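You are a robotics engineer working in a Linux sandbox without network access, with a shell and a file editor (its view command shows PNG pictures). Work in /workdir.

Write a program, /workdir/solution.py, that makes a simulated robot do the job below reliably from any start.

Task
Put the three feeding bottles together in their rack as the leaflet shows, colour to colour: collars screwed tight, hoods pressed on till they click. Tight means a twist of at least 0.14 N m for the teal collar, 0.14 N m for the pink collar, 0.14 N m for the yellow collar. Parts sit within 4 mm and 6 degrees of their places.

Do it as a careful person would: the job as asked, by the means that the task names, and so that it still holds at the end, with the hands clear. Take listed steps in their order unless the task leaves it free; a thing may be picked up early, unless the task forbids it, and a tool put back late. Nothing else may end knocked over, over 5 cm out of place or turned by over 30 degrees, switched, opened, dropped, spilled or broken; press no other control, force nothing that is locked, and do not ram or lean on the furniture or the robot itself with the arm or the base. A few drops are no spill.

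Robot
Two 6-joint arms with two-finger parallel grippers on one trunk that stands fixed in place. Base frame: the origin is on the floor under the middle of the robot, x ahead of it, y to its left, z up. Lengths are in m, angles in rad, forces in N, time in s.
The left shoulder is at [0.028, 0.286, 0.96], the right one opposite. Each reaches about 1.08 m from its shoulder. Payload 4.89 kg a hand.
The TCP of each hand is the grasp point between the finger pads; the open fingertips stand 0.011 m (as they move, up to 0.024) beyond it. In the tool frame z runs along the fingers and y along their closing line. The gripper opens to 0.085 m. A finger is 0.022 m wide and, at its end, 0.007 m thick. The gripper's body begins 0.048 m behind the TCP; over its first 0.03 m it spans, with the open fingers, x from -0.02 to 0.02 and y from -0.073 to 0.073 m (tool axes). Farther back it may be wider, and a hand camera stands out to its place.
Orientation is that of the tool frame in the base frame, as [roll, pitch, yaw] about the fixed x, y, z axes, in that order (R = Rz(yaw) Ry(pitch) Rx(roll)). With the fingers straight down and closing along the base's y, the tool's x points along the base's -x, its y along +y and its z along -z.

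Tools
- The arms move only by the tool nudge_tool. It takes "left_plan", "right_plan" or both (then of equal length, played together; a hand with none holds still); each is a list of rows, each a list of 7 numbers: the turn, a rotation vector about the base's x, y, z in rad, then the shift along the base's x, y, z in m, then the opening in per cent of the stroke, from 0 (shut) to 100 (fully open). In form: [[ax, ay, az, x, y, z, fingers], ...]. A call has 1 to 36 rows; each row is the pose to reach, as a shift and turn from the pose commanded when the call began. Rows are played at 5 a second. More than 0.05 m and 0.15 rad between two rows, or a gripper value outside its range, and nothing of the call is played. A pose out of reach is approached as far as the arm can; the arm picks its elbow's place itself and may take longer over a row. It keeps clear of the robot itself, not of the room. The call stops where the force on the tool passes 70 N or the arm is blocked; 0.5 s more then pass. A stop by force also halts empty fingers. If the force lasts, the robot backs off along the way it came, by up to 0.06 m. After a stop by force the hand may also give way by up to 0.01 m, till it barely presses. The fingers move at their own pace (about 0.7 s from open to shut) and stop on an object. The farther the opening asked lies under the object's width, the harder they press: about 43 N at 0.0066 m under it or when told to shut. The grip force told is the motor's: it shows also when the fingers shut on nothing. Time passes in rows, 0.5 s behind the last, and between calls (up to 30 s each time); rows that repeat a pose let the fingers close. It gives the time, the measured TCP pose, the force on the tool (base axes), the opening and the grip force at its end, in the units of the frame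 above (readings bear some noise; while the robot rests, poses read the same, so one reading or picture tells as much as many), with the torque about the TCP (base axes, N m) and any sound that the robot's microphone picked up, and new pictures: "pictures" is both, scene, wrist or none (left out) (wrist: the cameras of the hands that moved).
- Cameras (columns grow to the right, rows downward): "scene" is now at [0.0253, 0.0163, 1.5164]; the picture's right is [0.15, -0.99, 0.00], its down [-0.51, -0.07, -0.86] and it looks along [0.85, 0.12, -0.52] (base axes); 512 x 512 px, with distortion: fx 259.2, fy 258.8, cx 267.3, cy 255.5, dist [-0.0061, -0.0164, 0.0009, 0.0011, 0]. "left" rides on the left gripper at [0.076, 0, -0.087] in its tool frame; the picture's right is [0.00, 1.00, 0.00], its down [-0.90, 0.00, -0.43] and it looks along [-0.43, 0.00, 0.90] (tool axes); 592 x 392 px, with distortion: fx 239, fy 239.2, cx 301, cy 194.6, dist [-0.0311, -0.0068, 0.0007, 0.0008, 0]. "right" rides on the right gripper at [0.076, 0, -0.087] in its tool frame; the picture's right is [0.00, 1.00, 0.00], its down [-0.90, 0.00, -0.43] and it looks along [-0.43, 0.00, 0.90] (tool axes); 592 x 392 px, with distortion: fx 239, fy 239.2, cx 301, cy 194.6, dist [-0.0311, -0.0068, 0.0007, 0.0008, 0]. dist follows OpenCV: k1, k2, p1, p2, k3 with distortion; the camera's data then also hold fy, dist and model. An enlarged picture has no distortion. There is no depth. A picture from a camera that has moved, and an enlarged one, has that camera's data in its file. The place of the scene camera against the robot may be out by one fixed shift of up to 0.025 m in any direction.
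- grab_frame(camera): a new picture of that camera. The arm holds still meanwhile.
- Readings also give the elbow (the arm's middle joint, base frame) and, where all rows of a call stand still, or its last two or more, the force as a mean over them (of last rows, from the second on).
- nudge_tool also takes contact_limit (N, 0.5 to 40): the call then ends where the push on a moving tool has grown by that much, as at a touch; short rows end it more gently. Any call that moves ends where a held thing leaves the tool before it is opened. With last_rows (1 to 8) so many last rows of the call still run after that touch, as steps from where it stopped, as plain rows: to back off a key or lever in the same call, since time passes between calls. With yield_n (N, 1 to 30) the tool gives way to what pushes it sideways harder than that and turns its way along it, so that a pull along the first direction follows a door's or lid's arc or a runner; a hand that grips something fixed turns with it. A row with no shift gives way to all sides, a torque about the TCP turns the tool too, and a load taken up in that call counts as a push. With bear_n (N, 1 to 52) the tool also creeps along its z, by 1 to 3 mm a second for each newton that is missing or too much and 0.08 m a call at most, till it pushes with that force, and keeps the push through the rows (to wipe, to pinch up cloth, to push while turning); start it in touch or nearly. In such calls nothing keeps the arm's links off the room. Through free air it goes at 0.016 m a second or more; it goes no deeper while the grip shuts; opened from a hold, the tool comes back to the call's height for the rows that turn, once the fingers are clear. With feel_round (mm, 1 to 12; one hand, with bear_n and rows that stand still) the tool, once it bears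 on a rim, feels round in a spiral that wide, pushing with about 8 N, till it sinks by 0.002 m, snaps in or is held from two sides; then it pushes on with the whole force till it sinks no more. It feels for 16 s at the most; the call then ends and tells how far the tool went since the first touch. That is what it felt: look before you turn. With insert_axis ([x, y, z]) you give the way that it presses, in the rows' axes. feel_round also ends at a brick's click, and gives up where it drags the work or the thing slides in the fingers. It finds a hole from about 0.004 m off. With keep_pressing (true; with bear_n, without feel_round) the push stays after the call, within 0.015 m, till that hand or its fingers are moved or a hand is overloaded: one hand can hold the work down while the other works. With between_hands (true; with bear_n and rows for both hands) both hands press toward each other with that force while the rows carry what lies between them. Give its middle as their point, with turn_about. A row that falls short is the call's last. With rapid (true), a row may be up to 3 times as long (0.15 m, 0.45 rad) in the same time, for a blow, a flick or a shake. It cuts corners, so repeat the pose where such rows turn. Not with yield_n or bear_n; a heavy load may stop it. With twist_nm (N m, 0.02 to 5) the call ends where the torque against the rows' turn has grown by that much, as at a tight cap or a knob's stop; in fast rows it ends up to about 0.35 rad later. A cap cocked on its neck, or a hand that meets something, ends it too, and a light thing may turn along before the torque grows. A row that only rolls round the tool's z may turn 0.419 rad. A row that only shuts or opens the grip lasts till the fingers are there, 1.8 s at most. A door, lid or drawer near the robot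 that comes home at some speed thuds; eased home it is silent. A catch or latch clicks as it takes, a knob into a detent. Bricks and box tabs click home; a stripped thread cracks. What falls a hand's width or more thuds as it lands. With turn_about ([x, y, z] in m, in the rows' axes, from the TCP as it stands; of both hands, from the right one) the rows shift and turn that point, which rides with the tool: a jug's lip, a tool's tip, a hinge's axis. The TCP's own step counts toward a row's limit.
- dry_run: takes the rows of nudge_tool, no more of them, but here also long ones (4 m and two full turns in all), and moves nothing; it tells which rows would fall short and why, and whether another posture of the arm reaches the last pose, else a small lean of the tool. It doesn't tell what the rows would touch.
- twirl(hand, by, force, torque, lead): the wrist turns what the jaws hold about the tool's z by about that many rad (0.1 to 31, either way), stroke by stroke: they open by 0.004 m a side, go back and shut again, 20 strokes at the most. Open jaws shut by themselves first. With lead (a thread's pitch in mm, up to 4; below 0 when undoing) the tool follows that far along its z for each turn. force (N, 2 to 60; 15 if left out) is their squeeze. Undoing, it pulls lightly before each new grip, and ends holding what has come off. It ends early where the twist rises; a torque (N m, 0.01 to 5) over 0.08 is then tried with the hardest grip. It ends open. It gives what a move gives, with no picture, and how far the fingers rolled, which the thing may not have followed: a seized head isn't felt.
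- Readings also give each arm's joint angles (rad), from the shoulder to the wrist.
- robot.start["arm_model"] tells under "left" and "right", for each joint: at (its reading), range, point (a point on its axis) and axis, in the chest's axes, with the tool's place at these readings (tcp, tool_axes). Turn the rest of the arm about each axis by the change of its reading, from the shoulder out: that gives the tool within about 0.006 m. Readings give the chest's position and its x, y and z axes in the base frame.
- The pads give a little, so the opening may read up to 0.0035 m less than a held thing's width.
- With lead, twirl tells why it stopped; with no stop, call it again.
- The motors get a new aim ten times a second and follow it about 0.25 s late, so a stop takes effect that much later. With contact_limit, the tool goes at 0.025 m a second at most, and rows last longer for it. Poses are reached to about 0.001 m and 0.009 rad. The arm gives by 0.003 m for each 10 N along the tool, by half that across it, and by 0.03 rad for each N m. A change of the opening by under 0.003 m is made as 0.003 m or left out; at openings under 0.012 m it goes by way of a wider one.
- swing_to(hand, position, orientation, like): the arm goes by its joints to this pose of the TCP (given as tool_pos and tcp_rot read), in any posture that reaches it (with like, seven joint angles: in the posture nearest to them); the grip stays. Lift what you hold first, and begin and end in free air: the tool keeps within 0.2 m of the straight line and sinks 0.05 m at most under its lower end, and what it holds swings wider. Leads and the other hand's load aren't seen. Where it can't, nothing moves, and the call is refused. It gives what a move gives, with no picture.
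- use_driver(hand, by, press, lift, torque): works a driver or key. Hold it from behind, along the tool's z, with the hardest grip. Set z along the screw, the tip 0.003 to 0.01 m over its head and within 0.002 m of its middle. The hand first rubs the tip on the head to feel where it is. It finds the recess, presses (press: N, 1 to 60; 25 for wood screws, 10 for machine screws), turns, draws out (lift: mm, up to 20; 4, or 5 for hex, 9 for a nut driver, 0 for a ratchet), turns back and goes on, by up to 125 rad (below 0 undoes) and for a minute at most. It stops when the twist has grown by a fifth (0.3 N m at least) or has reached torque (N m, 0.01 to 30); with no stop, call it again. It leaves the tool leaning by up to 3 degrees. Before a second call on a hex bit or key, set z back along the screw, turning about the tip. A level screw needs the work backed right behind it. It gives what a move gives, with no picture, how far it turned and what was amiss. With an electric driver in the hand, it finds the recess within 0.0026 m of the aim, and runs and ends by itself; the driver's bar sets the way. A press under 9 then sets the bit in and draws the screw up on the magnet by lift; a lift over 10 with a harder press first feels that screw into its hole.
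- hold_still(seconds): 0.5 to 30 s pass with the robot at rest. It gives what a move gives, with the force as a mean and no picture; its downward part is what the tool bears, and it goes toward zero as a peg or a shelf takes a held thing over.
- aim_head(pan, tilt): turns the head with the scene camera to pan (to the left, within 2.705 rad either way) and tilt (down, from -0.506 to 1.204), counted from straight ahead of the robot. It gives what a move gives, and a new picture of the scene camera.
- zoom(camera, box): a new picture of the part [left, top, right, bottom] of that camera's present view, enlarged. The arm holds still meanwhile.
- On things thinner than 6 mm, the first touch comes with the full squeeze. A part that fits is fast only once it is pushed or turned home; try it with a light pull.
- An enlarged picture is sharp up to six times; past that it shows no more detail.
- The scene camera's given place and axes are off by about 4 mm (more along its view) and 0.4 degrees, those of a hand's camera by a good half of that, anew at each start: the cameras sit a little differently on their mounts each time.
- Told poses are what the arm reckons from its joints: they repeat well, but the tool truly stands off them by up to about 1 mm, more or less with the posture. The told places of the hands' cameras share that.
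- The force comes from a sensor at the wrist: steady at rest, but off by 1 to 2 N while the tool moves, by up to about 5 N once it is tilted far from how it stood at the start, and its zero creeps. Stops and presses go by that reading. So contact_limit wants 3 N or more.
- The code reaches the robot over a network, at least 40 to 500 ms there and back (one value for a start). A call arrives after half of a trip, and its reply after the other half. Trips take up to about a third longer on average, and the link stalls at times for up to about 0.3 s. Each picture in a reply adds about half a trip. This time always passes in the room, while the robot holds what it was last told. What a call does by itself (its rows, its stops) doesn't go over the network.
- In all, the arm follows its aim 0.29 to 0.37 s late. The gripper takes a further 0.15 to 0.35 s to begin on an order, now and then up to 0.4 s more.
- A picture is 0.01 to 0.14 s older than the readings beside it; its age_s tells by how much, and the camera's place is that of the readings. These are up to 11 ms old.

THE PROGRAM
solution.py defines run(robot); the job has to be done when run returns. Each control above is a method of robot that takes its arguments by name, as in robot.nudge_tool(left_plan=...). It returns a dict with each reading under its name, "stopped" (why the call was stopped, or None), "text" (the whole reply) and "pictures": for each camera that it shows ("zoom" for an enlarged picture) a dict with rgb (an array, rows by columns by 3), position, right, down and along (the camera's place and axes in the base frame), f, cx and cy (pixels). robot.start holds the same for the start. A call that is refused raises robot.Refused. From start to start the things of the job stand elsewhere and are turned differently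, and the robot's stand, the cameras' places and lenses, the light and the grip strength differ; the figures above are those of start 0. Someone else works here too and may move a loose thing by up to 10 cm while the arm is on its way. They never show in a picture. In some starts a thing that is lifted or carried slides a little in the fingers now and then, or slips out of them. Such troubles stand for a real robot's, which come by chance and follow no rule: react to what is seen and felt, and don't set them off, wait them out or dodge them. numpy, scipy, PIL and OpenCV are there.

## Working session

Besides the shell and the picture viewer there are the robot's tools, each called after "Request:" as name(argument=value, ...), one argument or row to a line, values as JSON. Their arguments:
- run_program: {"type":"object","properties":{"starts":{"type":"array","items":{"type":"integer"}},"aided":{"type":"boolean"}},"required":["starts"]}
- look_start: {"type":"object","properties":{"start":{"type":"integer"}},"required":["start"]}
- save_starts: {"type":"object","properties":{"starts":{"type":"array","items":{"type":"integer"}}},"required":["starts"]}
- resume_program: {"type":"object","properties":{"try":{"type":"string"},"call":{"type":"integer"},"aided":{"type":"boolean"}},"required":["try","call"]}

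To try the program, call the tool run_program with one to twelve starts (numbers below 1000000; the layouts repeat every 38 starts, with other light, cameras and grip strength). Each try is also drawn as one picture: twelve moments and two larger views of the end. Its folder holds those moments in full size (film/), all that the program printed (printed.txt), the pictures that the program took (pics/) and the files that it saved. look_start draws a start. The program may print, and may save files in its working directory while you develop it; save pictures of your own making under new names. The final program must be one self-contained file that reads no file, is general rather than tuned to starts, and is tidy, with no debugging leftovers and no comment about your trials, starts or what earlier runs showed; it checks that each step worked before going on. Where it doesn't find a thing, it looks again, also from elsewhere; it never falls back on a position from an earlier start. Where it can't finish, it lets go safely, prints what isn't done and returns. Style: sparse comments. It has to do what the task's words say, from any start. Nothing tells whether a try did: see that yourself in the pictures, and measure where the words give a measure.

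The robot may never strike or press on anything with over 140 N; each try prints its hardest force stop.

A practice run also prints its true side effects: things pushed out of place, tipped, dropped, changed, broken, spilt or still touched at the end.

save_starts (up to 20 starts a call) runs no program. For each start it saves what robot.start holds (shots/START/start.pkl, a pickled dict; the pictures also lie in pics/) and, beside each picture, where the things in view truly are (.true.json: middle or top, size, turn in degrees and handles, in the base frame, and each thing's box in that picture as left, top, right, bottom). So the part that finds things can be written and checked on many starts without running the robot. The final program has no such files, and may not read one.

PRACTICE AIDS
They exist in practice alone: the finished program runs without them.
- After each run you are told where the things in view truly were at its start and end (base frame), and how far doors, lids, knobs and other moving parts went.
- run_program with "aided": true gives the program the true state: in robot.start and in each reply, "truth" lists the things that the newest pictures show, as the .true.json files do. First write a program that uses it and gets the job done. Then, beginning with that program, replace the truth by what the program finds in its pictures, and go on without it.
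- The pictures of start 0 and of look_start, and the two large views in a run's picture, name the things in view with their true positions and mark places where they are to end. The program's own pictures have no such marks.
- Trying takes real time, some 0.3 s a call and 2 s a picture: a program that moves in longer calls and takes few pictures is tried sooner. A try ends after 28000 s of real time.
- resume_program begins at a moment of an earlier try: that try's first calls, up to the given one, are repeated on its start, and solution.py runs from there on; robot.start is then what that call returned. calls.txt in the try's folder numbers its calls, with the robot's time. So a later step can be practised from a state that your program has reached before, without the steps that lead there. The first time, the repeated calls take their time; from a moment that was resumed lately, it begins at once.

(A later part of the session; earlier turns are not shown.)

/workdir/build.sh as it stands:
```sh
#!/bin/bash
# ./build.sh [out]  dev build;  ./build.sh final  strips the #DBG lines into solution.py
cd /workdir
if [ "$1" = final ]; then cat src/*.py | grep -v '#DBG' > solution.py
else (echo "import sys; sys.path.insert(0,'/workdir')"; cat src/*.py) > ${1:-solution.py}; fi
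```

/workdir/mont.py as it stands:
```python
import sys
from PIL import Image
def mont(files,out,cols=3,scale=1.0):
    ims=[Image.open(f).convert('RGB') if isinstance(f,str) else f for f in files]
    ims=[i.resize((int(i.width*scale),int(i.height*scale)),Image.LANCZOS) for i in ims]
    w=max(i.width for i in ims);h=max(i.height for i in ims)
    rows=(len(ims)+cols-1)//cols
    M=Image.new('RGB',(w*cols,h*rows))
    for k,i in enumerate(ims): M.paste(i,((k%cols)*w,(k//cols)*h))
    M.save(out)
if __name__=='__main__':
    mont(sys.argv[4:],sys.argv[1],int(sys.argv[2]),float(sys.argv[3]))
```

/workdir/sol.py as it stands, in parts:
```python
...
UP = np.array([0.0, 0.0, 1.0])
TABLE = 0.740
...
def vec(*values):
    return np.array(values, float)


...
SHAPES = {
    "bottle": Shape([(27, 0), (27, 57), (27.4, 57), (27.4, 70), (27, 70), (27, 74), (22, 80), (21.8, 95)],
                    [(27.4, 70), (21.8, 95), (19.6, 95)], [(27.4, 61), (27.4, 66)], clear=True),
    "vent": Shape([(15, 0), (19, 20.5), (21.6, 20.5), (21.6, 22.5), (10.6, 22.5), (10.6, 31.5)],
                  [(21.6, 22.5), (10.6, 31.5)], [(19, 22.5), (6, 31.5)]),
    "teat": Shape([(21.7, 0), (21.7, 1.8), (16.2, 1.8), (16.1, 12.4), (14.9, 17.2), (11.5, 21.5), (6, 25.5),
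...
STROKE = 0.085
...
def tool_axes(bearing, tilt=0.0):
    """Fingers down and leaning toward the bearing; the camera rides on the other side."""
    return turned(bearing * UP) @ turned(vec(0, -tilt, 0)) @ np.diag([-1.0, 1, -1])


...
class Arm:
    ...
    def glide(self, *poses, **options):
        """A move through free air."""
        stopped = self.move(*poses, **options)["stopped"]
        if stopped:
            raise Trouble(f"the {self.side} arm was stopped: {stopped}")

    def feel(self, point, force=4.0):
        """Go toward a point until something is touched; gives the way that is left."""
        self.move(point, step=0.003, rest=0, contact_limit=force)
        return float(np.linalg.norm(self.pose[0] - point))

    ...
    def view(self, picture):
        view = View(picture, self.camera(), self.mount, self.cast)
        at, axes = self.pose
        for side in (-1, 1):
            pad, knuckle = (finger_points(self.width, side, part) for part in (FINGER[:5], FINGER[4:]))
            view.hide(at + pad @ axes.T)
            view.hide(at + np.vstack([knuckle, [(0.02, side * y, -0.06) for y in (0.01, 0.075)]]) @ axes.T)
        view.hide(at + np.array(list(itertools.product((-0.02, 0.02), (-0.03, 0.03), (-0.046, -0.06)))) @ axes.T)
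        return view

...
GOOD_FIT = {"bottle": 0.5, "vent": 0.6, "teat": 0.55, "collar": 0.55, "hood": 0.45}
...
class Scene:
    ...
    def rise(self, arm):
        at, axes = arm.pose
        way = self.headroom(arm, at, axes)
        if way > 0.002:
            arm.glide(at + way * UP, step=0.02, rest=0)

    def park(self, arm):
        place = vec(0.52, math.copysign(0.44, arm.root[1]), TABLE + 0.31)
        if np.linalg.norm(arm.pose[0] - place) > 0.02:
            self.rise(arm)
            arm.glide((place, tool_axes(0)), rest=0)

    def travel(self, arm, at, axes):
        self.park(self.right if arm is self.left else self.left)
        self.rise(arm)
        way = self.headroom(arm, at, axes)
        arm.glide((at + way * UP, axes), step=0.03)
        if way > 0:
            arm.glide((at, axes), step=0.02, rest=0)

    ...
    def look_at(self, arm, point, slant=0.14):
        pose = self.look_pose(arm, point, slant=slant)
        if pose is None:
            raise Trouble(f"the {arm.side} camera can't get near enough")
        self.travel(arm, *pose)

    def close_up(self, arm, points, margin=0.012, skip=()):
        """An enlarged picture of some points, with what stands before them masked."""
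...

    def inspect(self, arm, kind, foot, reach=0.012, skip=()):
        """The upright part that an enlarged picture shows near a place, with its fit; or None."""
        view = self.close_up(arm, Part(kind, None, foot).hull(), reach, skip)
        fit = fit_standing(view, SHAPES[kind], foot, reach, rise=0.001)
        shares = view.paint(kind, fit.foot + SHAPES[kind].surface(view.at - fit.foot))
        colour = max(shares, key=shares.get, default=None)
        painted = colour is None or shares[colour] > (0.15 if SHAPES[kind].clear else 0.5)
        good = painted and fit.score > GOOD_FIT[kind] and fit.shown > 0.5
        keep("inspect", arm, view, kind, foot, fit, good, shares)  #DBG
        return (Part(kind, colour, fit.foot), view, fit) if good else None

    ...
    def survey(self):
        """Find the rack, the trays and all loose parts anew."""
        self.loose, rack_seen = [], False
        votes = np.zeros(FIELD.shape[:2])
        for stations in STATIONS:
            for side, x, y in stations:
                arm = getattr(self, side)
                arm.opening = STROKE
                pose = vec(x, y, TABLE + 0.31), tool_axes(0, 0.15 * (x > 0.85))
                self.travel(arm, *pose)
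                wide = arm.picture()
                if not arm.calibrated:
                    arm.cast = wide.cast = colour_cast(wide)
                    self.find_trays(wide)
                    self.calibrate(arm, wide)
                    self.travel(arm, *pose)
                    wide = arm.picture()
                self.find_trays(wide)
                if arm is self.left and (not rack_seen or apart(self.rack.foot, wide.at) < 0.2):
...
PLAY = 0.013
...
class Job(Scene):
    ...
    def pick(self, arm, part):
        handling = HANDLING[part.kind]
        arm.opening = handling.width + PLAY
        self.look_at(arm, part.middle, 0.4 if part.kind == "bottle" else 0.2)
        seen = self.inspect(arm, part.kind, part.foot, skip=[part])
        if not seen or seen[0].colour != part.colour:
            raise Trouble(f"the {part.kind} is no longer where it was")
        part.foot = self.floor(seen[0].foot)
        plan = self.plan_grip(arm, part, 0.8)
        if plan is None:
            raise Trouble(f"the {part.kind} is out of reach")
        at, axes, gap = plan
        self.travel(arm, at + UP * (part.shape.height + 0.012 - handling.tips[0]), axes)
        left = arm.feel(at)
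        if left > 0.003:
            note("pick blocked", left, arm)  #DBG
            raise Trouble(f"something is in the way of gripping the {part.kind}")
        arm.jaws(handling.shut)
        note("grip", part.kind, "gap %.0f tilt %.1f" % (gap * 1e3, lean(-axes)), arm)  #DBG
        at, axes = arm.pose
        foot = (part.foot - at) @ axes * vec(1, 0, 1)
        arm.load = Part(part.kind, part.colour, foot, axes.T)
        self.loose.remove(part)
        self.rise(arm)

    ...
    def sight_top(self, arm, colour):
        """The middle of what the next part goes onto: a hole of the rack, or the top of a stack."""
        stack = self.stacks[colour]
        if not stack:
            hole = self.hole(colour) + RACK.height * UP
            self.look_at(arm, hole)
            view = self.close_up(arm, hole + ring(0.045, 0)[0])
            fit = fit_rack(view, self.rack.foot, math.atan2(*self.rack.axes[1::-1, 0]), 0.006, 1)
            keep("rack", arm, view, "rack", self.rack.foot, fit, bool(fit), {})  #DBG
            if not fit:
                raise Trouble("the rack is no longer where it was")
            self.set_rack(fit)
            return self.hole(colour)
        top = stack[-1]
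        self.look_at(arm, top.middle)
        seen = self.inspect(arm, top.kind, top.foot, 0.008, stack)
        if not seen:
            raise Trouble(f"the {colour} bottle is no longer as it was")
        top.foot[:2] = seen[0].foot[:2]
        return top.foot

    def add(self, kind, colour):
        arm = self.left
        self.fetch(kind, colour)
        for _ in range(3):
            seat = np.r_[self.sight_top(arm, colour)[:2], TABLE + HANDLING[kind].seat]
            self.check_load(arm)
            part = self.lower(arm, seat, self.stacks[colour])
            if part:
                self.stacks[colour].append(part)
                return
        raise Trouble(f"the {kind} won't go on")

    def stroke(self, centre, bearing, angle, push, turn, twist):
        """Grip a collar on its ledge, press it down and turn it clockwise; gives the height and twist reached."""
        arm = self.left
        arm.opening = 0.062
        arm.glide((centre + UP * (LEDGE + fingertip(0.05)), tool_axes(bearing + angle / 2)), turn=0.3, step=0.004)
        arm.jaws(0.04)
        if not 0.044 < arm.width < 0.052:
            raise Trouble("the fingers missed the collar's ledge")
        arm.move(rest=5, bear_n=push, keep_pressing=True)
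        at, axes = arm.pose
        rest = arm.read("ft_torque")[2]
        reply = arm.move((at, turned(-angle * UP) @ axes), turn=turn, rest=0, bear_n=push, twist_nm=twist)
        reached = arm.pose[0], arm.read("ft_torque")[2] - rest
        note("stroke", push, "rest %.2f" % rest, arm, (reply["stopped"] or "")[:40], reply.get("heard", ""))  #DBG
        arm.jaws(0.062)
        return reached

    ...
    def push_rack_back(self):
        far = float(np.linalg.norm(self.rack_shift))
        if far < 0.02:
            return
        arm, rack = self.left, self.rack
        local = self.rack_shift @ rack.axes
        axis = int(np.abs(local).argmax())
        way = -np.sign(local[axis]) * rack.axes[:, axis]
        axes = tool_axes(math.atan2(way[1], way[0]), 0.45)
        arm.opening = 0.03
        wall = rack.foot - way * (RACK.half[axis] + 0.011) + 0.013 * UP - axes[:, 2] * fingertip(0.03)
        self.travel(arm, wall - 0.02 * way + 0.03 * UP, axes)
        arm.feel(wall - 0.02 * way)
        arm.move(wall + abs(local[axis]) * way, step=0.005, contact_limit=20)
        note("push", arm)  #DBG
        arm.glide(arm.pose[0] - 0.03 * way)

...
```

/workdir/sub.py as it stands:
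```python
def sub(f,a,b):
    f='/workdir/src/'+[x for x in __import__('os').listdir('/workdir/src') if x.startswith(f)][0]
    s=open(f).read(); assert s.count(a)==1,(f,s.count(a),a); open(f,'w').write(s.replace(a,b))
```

View /workdir/v/a.png

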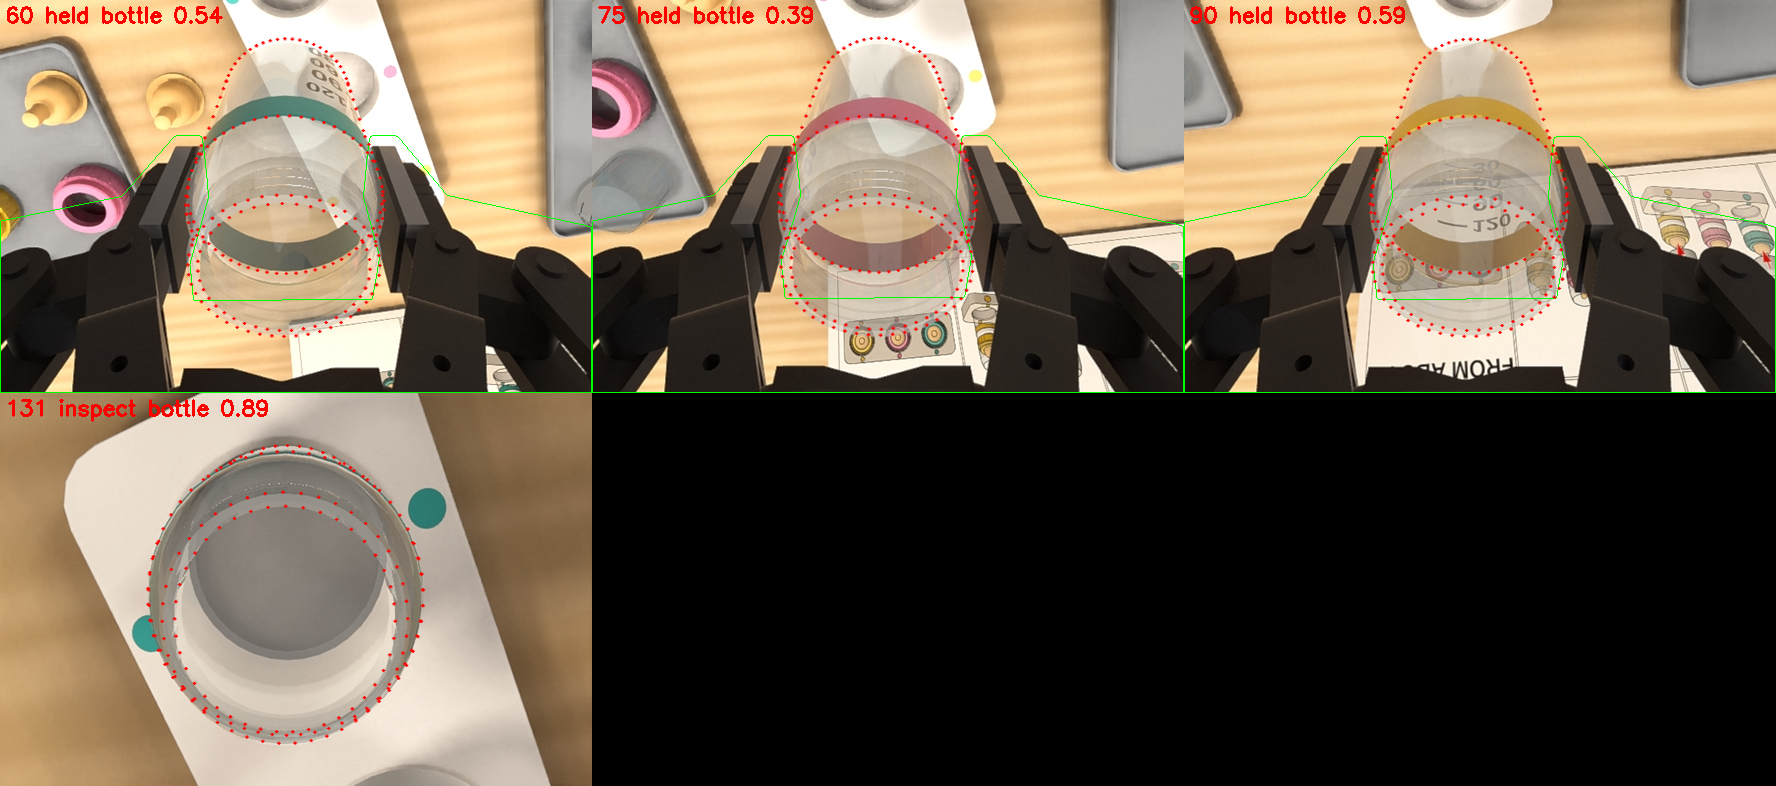

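```bash
cd /workdir && python3 - <<'E'
from sub import sub
sub('b_','[(27.4, 70), (21.8, 95), (19.6, 95)]','[(27.4, 57), (27.4, 70), (21.8, 95), (19.6, 95)]')
sub('e_','(-0.046, -0.06)','(-0.052, -0.06)')
sub('f_','''    def travel(self, arm, at, axes):
        self.park(self.right if arm is self.left else self.left)
        self.rise(arm)
''','''    def travel(self, arm, at, axes, opening=None):
        """Go over everything to a pose; the fingers take a new opening only up there."""
        self.park(self.right if arm is self.left else self.left)
        self.rise(arm)
        arm.opening = arm.opening if opening is None else opening
''')
sub('f_','''                arm.opening = STROKE
                pose = vec(x, y, TABLE + 0.31), tool_axes(0, 0.15 * (x > 0.85))
                self.travel(arm, *pose)
''','''                pose = vec(x, y, TABLE + 0.31), tool_axes(0, 0.15 * (x > 0.85))
                self.travel(arm, *pose, None if arm.load else STROKE)
''')
sub('f_','''        self.travel(arm, *pose)

    def close_up''','''        self.travel(arm, *pose, None if arm.load else STROKE)

    def close_up''')
sub('f_','''    def inspect(self, arm, kind, foot, reach=0.012, skip=()):''','''    def inspect(self, arm, kind, foot, reach=0.012, skip=(), painted=True):''')
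sub('f_','''        painted = colour is None or shares[colour] > (0.15 if SHAPES[kind].clear else 0.5)
        good = painted and fit.score > GOOD_FIT[kind] and fit.shown > 0.5
''','''        good = fit.score > GOOD_FIT[kind] and fit.shown > 0.5
        if painted and colour:
            good = good and shares[colour] > (0.15 if SHAPES[kind].clear else 0.5)
''')
sub('g_','''        arm.opening = handling.width + PLAY
        self.look_at''','''        self.look_at''')
sub('g_','handling.tips[0]), axes)','handling.tips[0]), axes, handling.width + PLAY)')
sub('g_','0.008, stack)','0.008, stack, painted=False)')
sub('g_','''                self.stacks[colour].append(part)
''','''                self.stacks[colour].append(part)
                self.rise(arm)
''')
sub('g_','''        arm.opening = 0.062
        self.travel(arm, centre + UP * 0.06, tool_axes(bearing + 1.1))''','''        self.travel(arm, centre + UP * 0.06, tool_axes(bearing + 1.1), 0.062)''')
sub('g_','''        arm.opening = 0.062
        arm.glide((centre''','''        arm.glide((centre''')
sub('g_','''        arm.opening = 0
        self.travel(arm, at + 0.025 * UP, axes)''','''        self.travel(arm, at + 0.025 * UP, axes, 0)''')
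sub('g_','''        arm.opening = 0.03
''','')
sub('g_','0.03 * UP, axes)\n        arm.feel(wall','0.03 * UP, axes, 0.03)\n        arm.feel(wall')
E
./build.sh; ./build.sh sol.py
```

```text
(no output)
```

Request:
run_program(
  starts=[22],
  aided=true,
)

```text
start 22: the program ran to its end; ended at 254 s after 170 calls; force stops 0; side effects: fb teat1 is still touched; picture: runs/017_start22/film.png
truly, at the start (base frame, m): bottle rack middle [0.739, 0.304, 0.754], turned 11.0 degrees; teal feeding bottle middle [0.888, 0.586, 0.791], turned -70.0 degrees; air vent middle [0.699, 0.607, 0.76], turned 151.0 degrees; bottle teat middle [0.708, 0.102, 0.764], turned 95.0 degrees; pink feeding bottle middle [0.892, 0.505, 0.791], turned 10.0 degrees; air vent middle [0.778, 0.572, 0.76], turned 38.0 degrees; bottle teat middle [0.731, 0.184, 0.76], turned -156.0 degrees; yellow feeding bottle middle [0.83, 0.693, 0.791], turned 113.0 degrees; air vent middle [0.748, 0.502, 0.76], turned -87.0 degrees; bottle teat middle [0.71, -0.09, 0.764], turned -90.0 degrees; teal collar middle [0.79, -0.09, 0.755], turned -90.0 degrees; bottle hood middle [0.87, 0.08, 0.767], turned -90.0 degrees; pink collar middle [0.796, 0.092, 0.755], turned 76.0 degrees; bottle hood middle [0.87, -0.005, 0.767], turned -90.0 degrees; yellow collar middle [0.79, -0.005, 0.755], turned -90.0 degrees; bottle hood middle [0.87, -0.09, 0.767], turned -90.0 degrees
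truly, at the end (base frame, m): bottle rack middle [0.739, 0.304, 0.754], turned 11.0 degrees; teal feeding bottle middle [0.656, 0.288, 0.793], turned -139.0 degrees; air vent middle [0.656, 0.287, 0.837], turned 122.0 degrees; bottle teat middle [0.708, 0.102, 0.764], turned 95.0 degrees; pink feeding bottle middle [0.738, 0.304, 0.793], turned -5.0 degrees; air vent middle [0.822, 0.32, 0.837], turned 19.0 degrees; bottle teat middle [0.656, 0.289, 0.881], turned -155.0 degrees; yellow feeding bottle middle [0.822, 0.32, 0.793], turned 86.0 degrees; air vent middle [0.738, 0.304, 0.837], turned -104.0 degrees; bottle teat middle [0.71, -0.09, 0.764], turned -90.0 degrees; teal collar middle [0.79, -0.09, 0.755], turned -90.0 degrees; bottle hood middle [0.87, 0.08, 0.767], turned -90.0 degrees; pink collar middle [0.796, 0.092, 0.755], turned 76.0 degrees; bottle hood middle [0.87, -0.005, 0.767], turned -90.0 degrees; yellow collar middle [0.79, -0.005, 0.755], turned -90.0 degrees; bottle hood middle [0.87, -0.09, 0.767], turned -90.0 degrees
.2 0.3 -1.3 t0
[90] held L bottle ok [862.1 315.9 862.8] s0.37 v0.79 lean0  err 0.2 -0.2 0.3 t0
[93] lower bottle short 0.1 L p=822.5 320.5 818.7 F=0.1 0.4 3.2 Tz=0.01 w=54.0 g=20
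[97] inspect L vent ok [698.7 607.6 742.5] s0.98 v1.00 lean0 b1.00 err -0.3 0.6 -1.0 t0
[101] grip vent gap 41 tilt 0.0 L p=698.5 607.4 793.6 F=-0.3 0.4 0.7 Tz=0.01 w=20.8 g=20
[104] inspect L bottle ok [655.5 288.1 744.1] s0.87 v1.00 lean0  err -0.5 0.1 -1.4 t0
[105] held L vent ok [697.8 280.4 884.2] s0.72 v0.66 lean0  err -0.2 -0.7 -0.3 t0
[108] lower vent short 0.5 L p=655.9 288.7 870.6 F=-0.2 0.0 1.2 Tz=0.02 w=20.8 g=20
[112] inspect L vent ok [747.9 501.8 742.3] s0.98 v1.00 lean0 b1.00 err -0.1 -0.2 -1.2 t0
[116] grip vent gap 29 tilt 0.0 L p=747.9 502.1 793.4 F=-0.2 0.4 0.4 Tz=0.01 w=20.8 g=19
[119] inspect L bottle ok [738.1 303.5 744.5] s0.85 v1.00 lean0 p0.07 err 0.1 -0.5 -1.0 t0
[120] held L vent ok [781.1 297.6 885.4] s0.84 v0.64 lean0  err 0.1 -0.3 -0.1 t0
[123] lower vent short -0.2 L p=738.2 303.8 869.8 F=0.1 -0.2 1.0 Tz=0.01 w=20.8 g=19
[127] inspect L vent ok [777.7 572.2 742.6] s0.98 v1.00 lean0 b1.00 err -0.3 0.2 -0.9 t0
[131] grip vent gap 169 tilt 0.0 L p=778.4 572.0 793.3 F=-0.3 0.4 0.1 Tz=0.03 w=20.8 g=20
[134] inspect L bottle ok [822.  320.4 744.4] s0.83 v1.00 lean0  err -0.0 0.4 -1.1 t0
[135] held L vent ok [864.2 315.6 884.9] s0.74 v0.65 lean0  err -0.8 -0.3 -0.6 t0
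[138] lower vent short 0.3 L p=822.8 320.5 870.2 F=-0.1 0.1 0.8 Tz=0.02 w=20.8 g=19
[142] inspect L teat ok [730.8 184.9 738.1] s0.96 v1.00 lean0 a1.00 err -0.2 0.9 -1.9 t0
[146] grip teat gap 29 tilt 0.0 L p=731.3 185.1 792.2 F=0.0 -0.2 0.3 Tz=0.02 w=9.7 g=9
[149] inspect L vent ok [656.5 288.9 818.8] s0.97 v1.00 lean0 b1.00 err 0.5 0.9 -1.7 t0
[150] held L teat ok [697.8 279.7 924.6] s0.26 v0.75 lean0  err -0.2 0.6 -0.4 t1
[153] lower teat short 9.6 L p=656.7 289.3 905.3 F=-0.2 0.0 0.2 Tz=0.00 w=9.7 g=10
[157] inspect L vent ok [656.  287.3 818.9] s0.97 v1.00 lean0 b1.00 err -0.0 0.3 -1.6 t0
[158] held L teat ok [698.  281.8 924.6] s0.31 v0.74 lean0  err -0.0 1.7 -0.4 t3
[161] lower teat short 9.6 L p=657.4 286.7 905.3 F=0.1 -0.1 0.1 Tz=0.02 w=9.7 g=8
[165] inspect L vent ok [656.  288.5 818.9] s0.97 v1.00 lean0 b1.00 err 0.0 0.5 -1.6 t0
[166] held L teat ok [698.1 279.5 924.8] s0.33 v0.74 lean0  err 0.2 -0.6 -1.2 t2
[169] lower teat short 9.2 L p=656.5 288.2 904.9 F=-0.1 0.1 0.3 Tz=0.00 w=9.7 g=8
teal teat: the teat won't go on
Not finished: the teat won't go on
END calls 170 clock 254.4
```

```bash
cd /workdir && python3 rl.py 017 150 158 105 142 149 90; grep "mount\|held L bottle" runs/017_start22/printed.txt
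```

```text
[11] mount right teat 4 [-0.6 -2.1 -0.9  0.2 -0.2 -0.1] 0.11
[34] mount left vent 4 [ 2.  -0.2 -2.8  1.6 -6.3 -1.6] 0.2
[60] held L bottle ok [693.5 280.7 861.6] s0.36 v0.77 lean0  err -0.2 -0.4 0.1 t1
[75] held L bottle ok [776.6 299.1 861.8] s0.36 v0.77 lean1  err 0.0 0.2 -0.7 t1
[90] held L bottle ok [862.1 315.9 862.8] s0.37 v0.79 lean0  err 0.2 -0.2 0.3 t0
```

View /workdir/v/a.png

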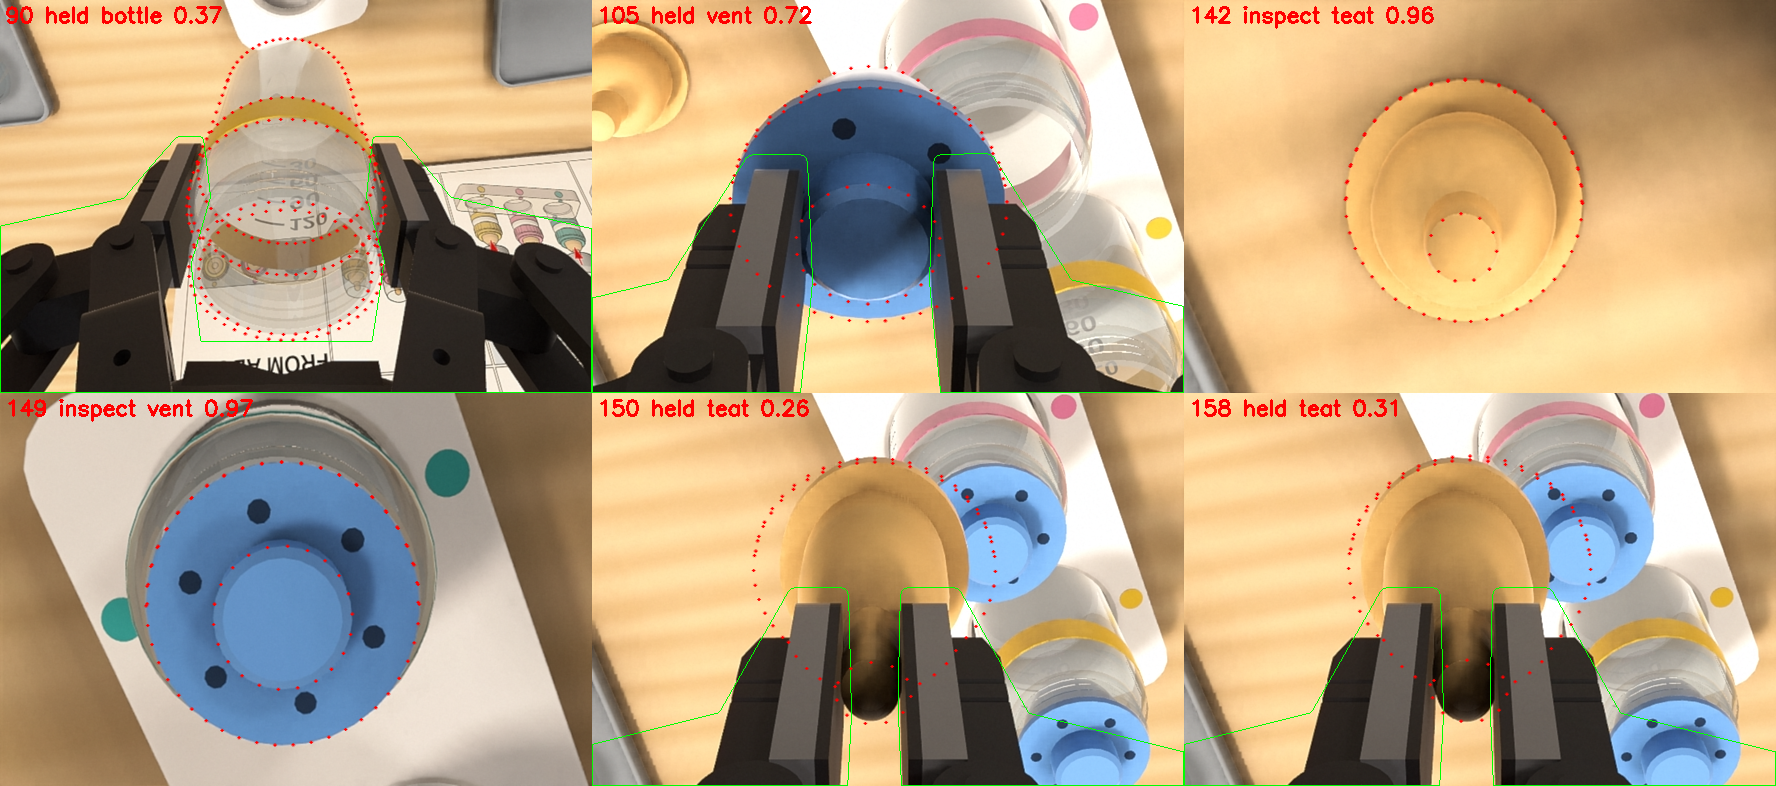

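```bash
cd /workdir && wc -l src/* && cat src/a_head.py src/b_shapes.py src/c_view.py
```

```text
   51 src/a_head.py
  131 src/b_shapes.py
  186 src/c_view.py
   85 src/d_find.py
  153 src/e_arm.py
  240 src/f_scene.py
  316 src/g_job.py
 1162 total
"""Assemble three feeding bottles in their rack.

The left hand does the assembly, the right one hands over what lies out of its reach.
Parts are found with the hand cameras, by fitting their outlines to the picture's edges.
"""
import itertools
import math
from dataclasses import dataclass, field
from devlog import note, keep  #DBG

import cv2
import numpy as np
from scipy import ndimage, optimize
from scipy.spatial.transform import Rotation

UP = np.array([0.0, 0.0, 1.0])
TABLE = 0.740


class Trouble(Exception):
    """A step did not work out."""


def vec(*values):
    return np.array(values, float)


def unit(v):
    return v / np.maximum(np.linalg.norm(v, axis=-1, keepdims=True), 1e-12)


def turned(rotvec):
    return Rotation.from_rotvec(rotvec).as_matrix()


def rotvec_of(matrix):
    return Rotation.from_matrix(matrix).as_rotvec()


def heading(angle):
    return vec(math.cos(angle), math.sin(angle), 0)


def apart(a, b):
    return float(np.linalg.norm(np.asarray(a)[:2] - np.asarray(b)[:2]))


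def lean(axes):
    return math.acos(np.clip(axes[2, 2], -1, 1))


# ---------------------------------------------------------------- shapes

def ring(radius, z, step=0.002, centre=(0, 0)):
    """Points and tangents of a level circle."""
    a = np.linspace(0, 2 * np.pi, max(10, int(2 * np.pi * radius / step)), endpoint=False)
    points = np.c_[centre[0] + radius * np.cos(a), centre[1] + radius * np.sin(a), 0 * a + z]
    return points, np.c_[-np.sin(a), np.cos(a), 0 * a]


class Shape:
    """A turned part. Profile, creases and skin are (radius, height) pairs in mm."""

    def __init__(self, profile, creases, skin, clear=False):
        self.profile = np.array(profile) / 1000
        self.creases = np.array(creases) / 1000
        self.skin = np.array(skin) / 1000
        self.clear = clear
        self.radius, self.height = self.profile.max(0)
        self.levels = np.arange(0.0001, self.height, 0.0005)
        self.radii = self.radius_at(self.levels)

    def radius_at(self, z):
        return np.interp(z, self.profile[:, 1], self.profile[:, 0])

    def sight(self, points, eye):
        """Which points are in plain view, and which lie on the silhouette."""
        rise = self.levels - points[:, 2:]
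        along = rise / (eye[2] - points[:, 2:])
        ray = points[:, None, :2] + along[..., None] * (eye[:2] - points[:, None, :2])
        free = np.linalg.norm(ray, axis=-1) > self.radii - 0.00015
        return (free | (rise < 0.0003)).all(1), free.all(1)

    def contour(self, eye, step=0.002):
        """Points and tangents of the edges that an eye sees, all in the part's frame."""
        rim = [ring(r, z, step) for r, z in self.profile if not (self.creases == (r, z)).all(1).any()]
        reach, bearing = math.hypot(eye[0], eye[1]), math.atan2(eye[1], eye[0])
        spacing = step * np.linalg.norm(eye) / max(reach, 1e-3)
        for (r0, z0), (r1, z1) in zip(self.profile, self.profile[1:]):
            if z1 - z0 < 0.002:
                continue
            cosine = (r0 + (r1 - r0) / (z1 - z0) * (eye[2] - z0)) / max(reach, 1e-6)
            count = int((z1 - z0) / spacing)
            if abs(cosine) < 1 and count:
                share = (np.arange(count) + 0.5) / count
                r, z = r0 + share * (r1 - r0), z0 + share * (z1 - z0)
                for a in (bearing + math.acos(cosine), bearing - math.acos(cosine)):
                    rim.append((np.c_[r * math.cos(a), r * math.sin(a), z],
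                                np.tile(heading(a + np.pi / 2), (count, 1))))
        rim = [np.vstack(x) for x in zip(*rim)]
        creases = [np.vstack(x) for x in zip(*(ring(r, z, step) for r, z in self.creases))]
        outer = self.sight(rim[0], eye)[1]
        seen = self.sight(creases[0], eye)[0] | self.clear
        return tuple(np.vstack([a[outer], b[seen]]) for a, b in zip(rim, creases))

    def surface(self, eye):
        """Points in view that bear the part's colour."""
        points = np.vstack([ring(r, z, 0.004)[0] for r, z in self.skin])
        return points if self.clear else points[self.sight(points, eye)[0]]


SHAPES = {
    "bottle": Shape([(27, 0), (27, 57), (27.4, 57), (27.4, 70), (27, 70), (27, 74), (22, 80), (21.8, 95)],
                    [(27.4, 57), (27.4, 70), (21.8, 95), (19.6, 95)], [(27.4, 61), (27.4, 66)], clear=True),
    "vent": Shape([(15, 0), (19, 20.5), (21.6, 20.5), (21.6, 22.5), (10.6, 22.5), (10.6, 31.5)],
                  [(21.6, 22.5), (10.6, 31.5)], [(19, 22.5), (6, 31.5)]),
    "teat": Shape([(21.7, 0), (21.7, 1.8), (16.2, 1.8), (16.1, 12.4), (14.9, 17.2), (11.5, 21.5), (6, 25.5),
                   (5.4, 37.3)], [(21.7, 1.8), (5.4, 37.3)], [(19, 1.8), (12, 21.5), (2, 37.3)]),
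    "collar": Shape([(27.3, 0), (27.3, 15.3), (26.5, 16.5), (24.8, 16.5), (24.4, 21.5)],
                    [(17.1, 21.5), (24.4, 21.5)], [(20.5, 21.5)]),
    "hood": Shape([(27.2, 0), (26.5, 27.2), (22.9, 41.8)], [(27.2, 0), (22.9, 41.8)], [(12, 42)], clear=True),
}


class Slab:
    """A flat thing with round corners."""

    def __init__(self, half, corner, height):
        self.half, self.corner, self.height = vec(*half), corner, height

    def contour(self, eye, step=0.002):
        points, tangents = ring(self.corner, self.height, 2 * step)
        inner = self.half - self.corner
        points[:, :2] += np.where(points[:, :2] < 0, -inner, inner)
        pieces = [(points, tangents)]
        for axis, side in itertools.product((0, 1), (-1, 1)):
            line = np.tile(vec(0, 0, self.height), (int(inner[axis] / step), 1))
            line[:, axis] = np.linspace(-inner[axis], inner[axis], len(line))
            line[:, 1 - axis] = side * self.half[1 - axis]
            pieces.append((line, np.tile(np.eye(3)[axis], (len(line), 1))))
        return tuple(np.vstack(x) for x in zip(*pieces))

    def gap(self, points):
        """Level distance from the slab's side, for points in its frame; below 0 inside."""
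        over = np.abs(points[..., :2]) - (self.half - self.corner)
        return np.linalg.norm(np.maximum(over, 0), axis=-1) + np.minimum(over.max(-1), 0) - self.corner


class Rack(Slab):
    """Its x runs from the teal hole to the yellow one."""
    holes = {"teal": vec(-0.085, 0, 0), "pink": vec(0, 0, 0), "yellow": vec(0.085, 0, 0)}

    def dots(self, colour):
        return self.holes[colour] + [(0, y, self.height) for y in (-0.0365, 0.0365)]

    def contour(self, eye, step=0.002):
        pieces = [super().contour(eye, step)]
        for colour, hole in self.holes.items():
            pieces.append(ring(0.0281, self.height - 0.0015, 2 * step, hole))
            pieces += [ring(0.0045, self.height, step, dot) for dot in self.dots(colour)]
        return tuple(np.vstack(x) for x in zip(*pieces))


RACK = Rack((0.128, 0.043), 0.015, 0.028)
TRAY = Slab((0.1207, 0.1333), 0.012, 0.011)
TRAY_FLOOR = 0.004

# Log red and log blue against green, under white light.
TINTS = {"teal": vec(-0.8, -0.02), "pink": vec(0.45, 0.18), "yellow": vec(0.14, -0.9),
         "blue": vec(-0.35, 0.29), "amber": vec(0.19, -0.39), "wood": vec(0.15, -0.27)}
COLOURS = ("teal", "pink", "yellow")
PAINTS = {"bottle": COLOURS, "vent": ("blue",), "teat": ("amber",), "collar": COLOURS, "hood": ()}


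def tinted(tints, colour):
    """Which of these tints show a colour, pure or thinned."""
    strength = np.linalg.norm(TINTS[colour])
    along = tints @ TINTS[colour] / strength
    aside = np.abs(tints @ vec(-TINTS[colour][1], TINTS[colour][0])) / strength
    return (along > 0.5 * strength) & (aside < 0.06 + 0.2 * along)


# ---------------------------------------------------------------- pictures

class View:
    """A picture with its camera. Mount corrects the camera's told pose, cast its colours."""

    def __init__(self, picture, told, mount, cast):
        self.told, self.cast = told, cast
        self.rgb = np.asarray(picture["rgb"])
        self.size = vec(self.rgb.shape[1], self.rgb.shape[0])
        self.focal = vec(picture["f"], picture.get("fy", picture["f"]))
        self.centre = vec(picture["cx"], picture["cy"])
        self.dist = np.array(picture.get("dist", np.zeros(5)), float)
        self.remount(mount)
        self.hidden = np.zeros(self.rgb.shape[:2], np.uint8)
        self.log = np.log(self.rgb.astype(np.float32) + 25)
        smooth = cv2.GaussianBlur(self.log, (0, 0), 1.0)
        self.slope = [cv2.Sobel(smooth, cv2.CV_32F, *d, ksize=1) / 2 for d in ((1, 0), (0, 1))]
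        self.noise = max(0.002, float(np.percentile(np.linalg.norm(self.slope[0], axis=2), 35)))
        self.maps = None

    def remount(self, mount):
        at, axes = self.told
        self.at, self.axes = at + mount[:3] @ axes, turned(mount[3:]) @ axes

    def project(self, points):
        v = (points - self.at) @ self.axes.T
        x, y = (np.clip(v[..., i] / np.maximum(v[..., 2], 1e-3), -2, 2) for i in (0, 1))
        k1, k2, p1, p2, _ = self.dist
        r2 = x * x + y * y
        gain = 1 + k1 * r2 + k2 * np.minimum(r2, 3) ** 2
        return np.stack([x * gain + 2 * p1 * x * y + p2 * (r2 + 2 * x * x),
                         y * gain + p1 * (r2 + 2 * y * y) + 2 * p2 * x * y], -1) * self.focal + self.centre

    def scale(self, point):
        """Pixels to the metre at a point."""
        return self.focal[0] / max((point - self.at) @ self.axes[2], 1e-3)

    def normals(self, points, tangents):
        d = unit(self.project(points + 1e-4 * tangents) - self.project(points))
        return np.stack([d[..., 1], -d[..., 0]], -1)

    def shows(self, pixels):
        inside = ((pixels > 1) & (pixels < self.size - 2)).all(-1)
        u, v = np.moveaxis(np.clip(np.rint(pixels), 0, self.size - 1).astype(int), -1, 0)
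        return inside & (self.hidden[v, u] == 0)

    def hide(self, points, margin=0.001):
        """Mark the hull of these points as something in the way."""
        hull = cv2.convexHull(np.rint(self.project(points)).astype(np.int32))
        cv2.fillConvexPoly(self.hidden, hull, 1)
        cv2.polylines(self.hidden, [hull], True, 1, int(np.clip(2 * margin * self.scale(points.mean(0)), 1, 60)))
        self.maps = None

    @staticmethod
    def sample(image, pixels):
        grid = np.asarray(pixels, np.float32).reshape(-1, pixels.shape[-2], 2)
        values = cv2.remap(image, grid, None, cv2.INTER_LINEAR, borderMode=cv2.BORDER_REPLICATE)
        return values.reshape(pixels.shape[:-1] + image.shape[2:])

    def edgeness(self, across, along):
        return across ** 2 / (across ** 2 + 3 * along ** 2 + (3 * self.noise) ** 2)

    def edge_maps(self):
        """How much each pixel looks like an edge, for eight directions."""
        if self.maps is None:
            slopes = [np.linalg.norm(self.slope[0] * math.cos(a) + self.slope[1] * math.sin(a), axis=2)
                      for a in np.arange(8) * np.pi / 8]
            self.maps = np.array([self.edgeness(slopes[i], slopes[i - 4]) for i in range(8)])
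            self.maps[:, self.hidden > 0] = 0.3
            self.maps[:, [0, -1]] = self.maps[:, :, [0, -1]] = 0.3
        return self.maps

    def support(self, pixels, normals):
        """Mean edgeness of each of many placings of one outline."""
        turn = np.rint(np.arctan2(normals[..., 1], normals[..., 0]) * 8 / np.pi).astype(int) % 8
        u, v = np.moveaxis(np.clip(np.rint(pixels), 0, self.size - 1).astype(int), -1, 0)
        return self.edge_maps()[turn, v, u].mean(-1)

    def edges_near(self, pixels, normals, span):
        """The best edge across each outline point: its offset in pixels and its edgeness."""
        offsets = np.arange(-span, span + 0.25, 0.5)
        line = pixels[:, None] + offsets[:, None] * normals[:, None]
        gx, gy = (self.sample(s, line) for s in self.slope)
        nx, ny = normals[:, None, :1], normals[:, None, 1:]
        across, along = np.linalg.norm(gx * nx + gy * ny, axis=-1), np.linalg.norm(gx * ny - gy * nx, axis=-1)
        quality = self.edgeness(across, along)
        peak = (across >= np.roll(across, 1, 1)) & (across >= np.roll(across, -1, 1))
        peak[:, [0, -1]] = False
        merit = peak * quality * across ** 0.25 * np.exp(-(offsets / span) ** 2)
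        best, rows = np.clip(merit.argmax(1), 1, len(offsets) - 2), np.arange(len(pixels))
        a, b, c = (across[rows, best + k] for k in (-1, 0, 1))
        shift = np.clip((a - c) / np.minimum(a - 2 * b + c, -1e-9) / 4, -0.25, 0.25)
        return offsets[best] + shift, (quality * peak)[rows, best] * self.shows(pixels)

    def tints(self, points):
        log = self.sample(self.log, self.project(points))
        return np.stack([log[..., 0] - log[..., 1], log[..., 2] - log[..., 1]], -1) - self.cast

    def paint(self, kind, points):
        """For each colour that a part may have, the share of these points that show it."""
        tints, shown = self.tints(points), self.shows(self.project(points))
        return {c: (tinted(tints, c) & shown).sum(-1) / np.maximum(shown.sum(-1), 1) for c in PAINTS[kind]}


@dataclass(eq=False)
class Fit:
    foot: np.ndarray
    axes: np.ndarray
    score: float
    shown: float
    points: np.ndarray
    pixels: np.ndarray
    normals: np.ndarray
    weights: np.ndarray


def fit_outline(view, shape, foot, axes, slack, span=0.0015, frame=np.eye(3)):
    """Pull an outline onto the edges. Slack: how far each shift and turn in the frame may go (0 holds it)."""
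    slack, change = np.asarray(slack, float), np.zeros(6)
    scale, pivot = view.scale(foot), shape.height / 2

    def pose(d):
        new = turned(frame @ d[3:]) @ axes
        return foot + frame @ d[:3] + pivot * (axes[:, 2] - new[:, 2]), new

    def placed(points, d):
        at, new = pose(d)
        return at + points @ new.T

    for width in (span, span, span * 0.7, span * 0.5, span * 0.4):
        at, new = pose(change)
        points, tangents = shape.contour((view.at - at) @ new, 0.0015)
        pixels = view.project(placed(points, change))
        normals = view.normals(placed(points, change), tangents @ new.T)
        reach = max(2.0, round(width * scale))
        offset, quality = view.edges_near(pixels, normals, reach)
        motion = np.stack([((view.project(placed(points, change + d)) - pixels) * normals).sum(1)
                           for d in np.diag(slack) * 0.01], 1) / 0.01
        sigma, step = max(0.6, reach / 4), np.zeros(6)
        for _ in range(5):
            weights = quality / (1 + ((offset - motion @ step) / sigma) ** 2) ** 2
            weighted = motion.T * weights / (8 * sigma ** 2)
            step = np.linalg.solve(weighted @ motion + np.eye(6), weighted @ offset - change / np.maximum(slack, 1e-9))
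        change = change + step * slack
    shown = view.shows(pixels)
    close = np.abs(offset - motion @ step) < max(1.0, 0.0005 * scale)
    score = (quality * close).sum() / max(shown.sum(), 20)
    return Fit(*pose(change), float(score), float(shown.mean()), points, pixels + offset[:, None] * normals,
               normals, weights)


def best_shifts(view, shape, foot, axes, shifts, step=0.003):
    """Edge support of an outline at each of many small shifts."""
    points, tangents = shape.contour((view.at - foot) @ axes, step)
    points = foot + points @ axes.T
    middle = points.mean(0)
    moves = view.project(middle + shifts) - view.project(middle)
    return view.support(view.project(points) + moves[:, None], view.normals(points, tangents @ axes.T))


def grid(reach, step):
    line = np.arange(-reach, reach + step / 2, step)
    return np.array([(x, y, 0) for x in line for y in line])


def fit_standing(view, shape, foot, reach, rise=0.002, tip=0.0):
    """Fit an upright part that stands within reach of foot."""
    shifts = grid(reach, max(0.0006, 1.2 / view.scale(foot)))
    foot = foot + shifts[best_shifts(view, shape, foot, np.eye(3), shifts).argmax()]
    return fit_outline(view, shape, foot, np.eye(3), (0.003, 0.003, rise, tip, tip, 0))


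def solve_mount(sightings, mount, level):
    """The camera correction that makes several fits of one part agree, and how far they still miss."""
    def misses(x):
        out = [x[:6] / vec(0.003, 0.003, 0.003, 0.004, 0.004, 0.004), [(x[8] - level) / 0.0005]]
        for view, fit in sightings:
            view.remount(x[:6])
            miss = ((view.project(x[6:] + fit.points) - fit.pixels) * fit.normals).sum(1) / view.scale(fit.foot)
            out.append(miss * np.sqrt(fit.weights / fit.weights.sum()) / 0.0001)
        return np.concatenate(out)

    start = np.r_[mount, np.mean([fit.foot for _, fit in sightings], 0)]
    best = optimize.least_squares(misses, start, x_scale=0.001)
    return best.x[:6], 0.0001 * math.sqrt((best.fun[7:] ** 2).sum() / len(sightings))
```

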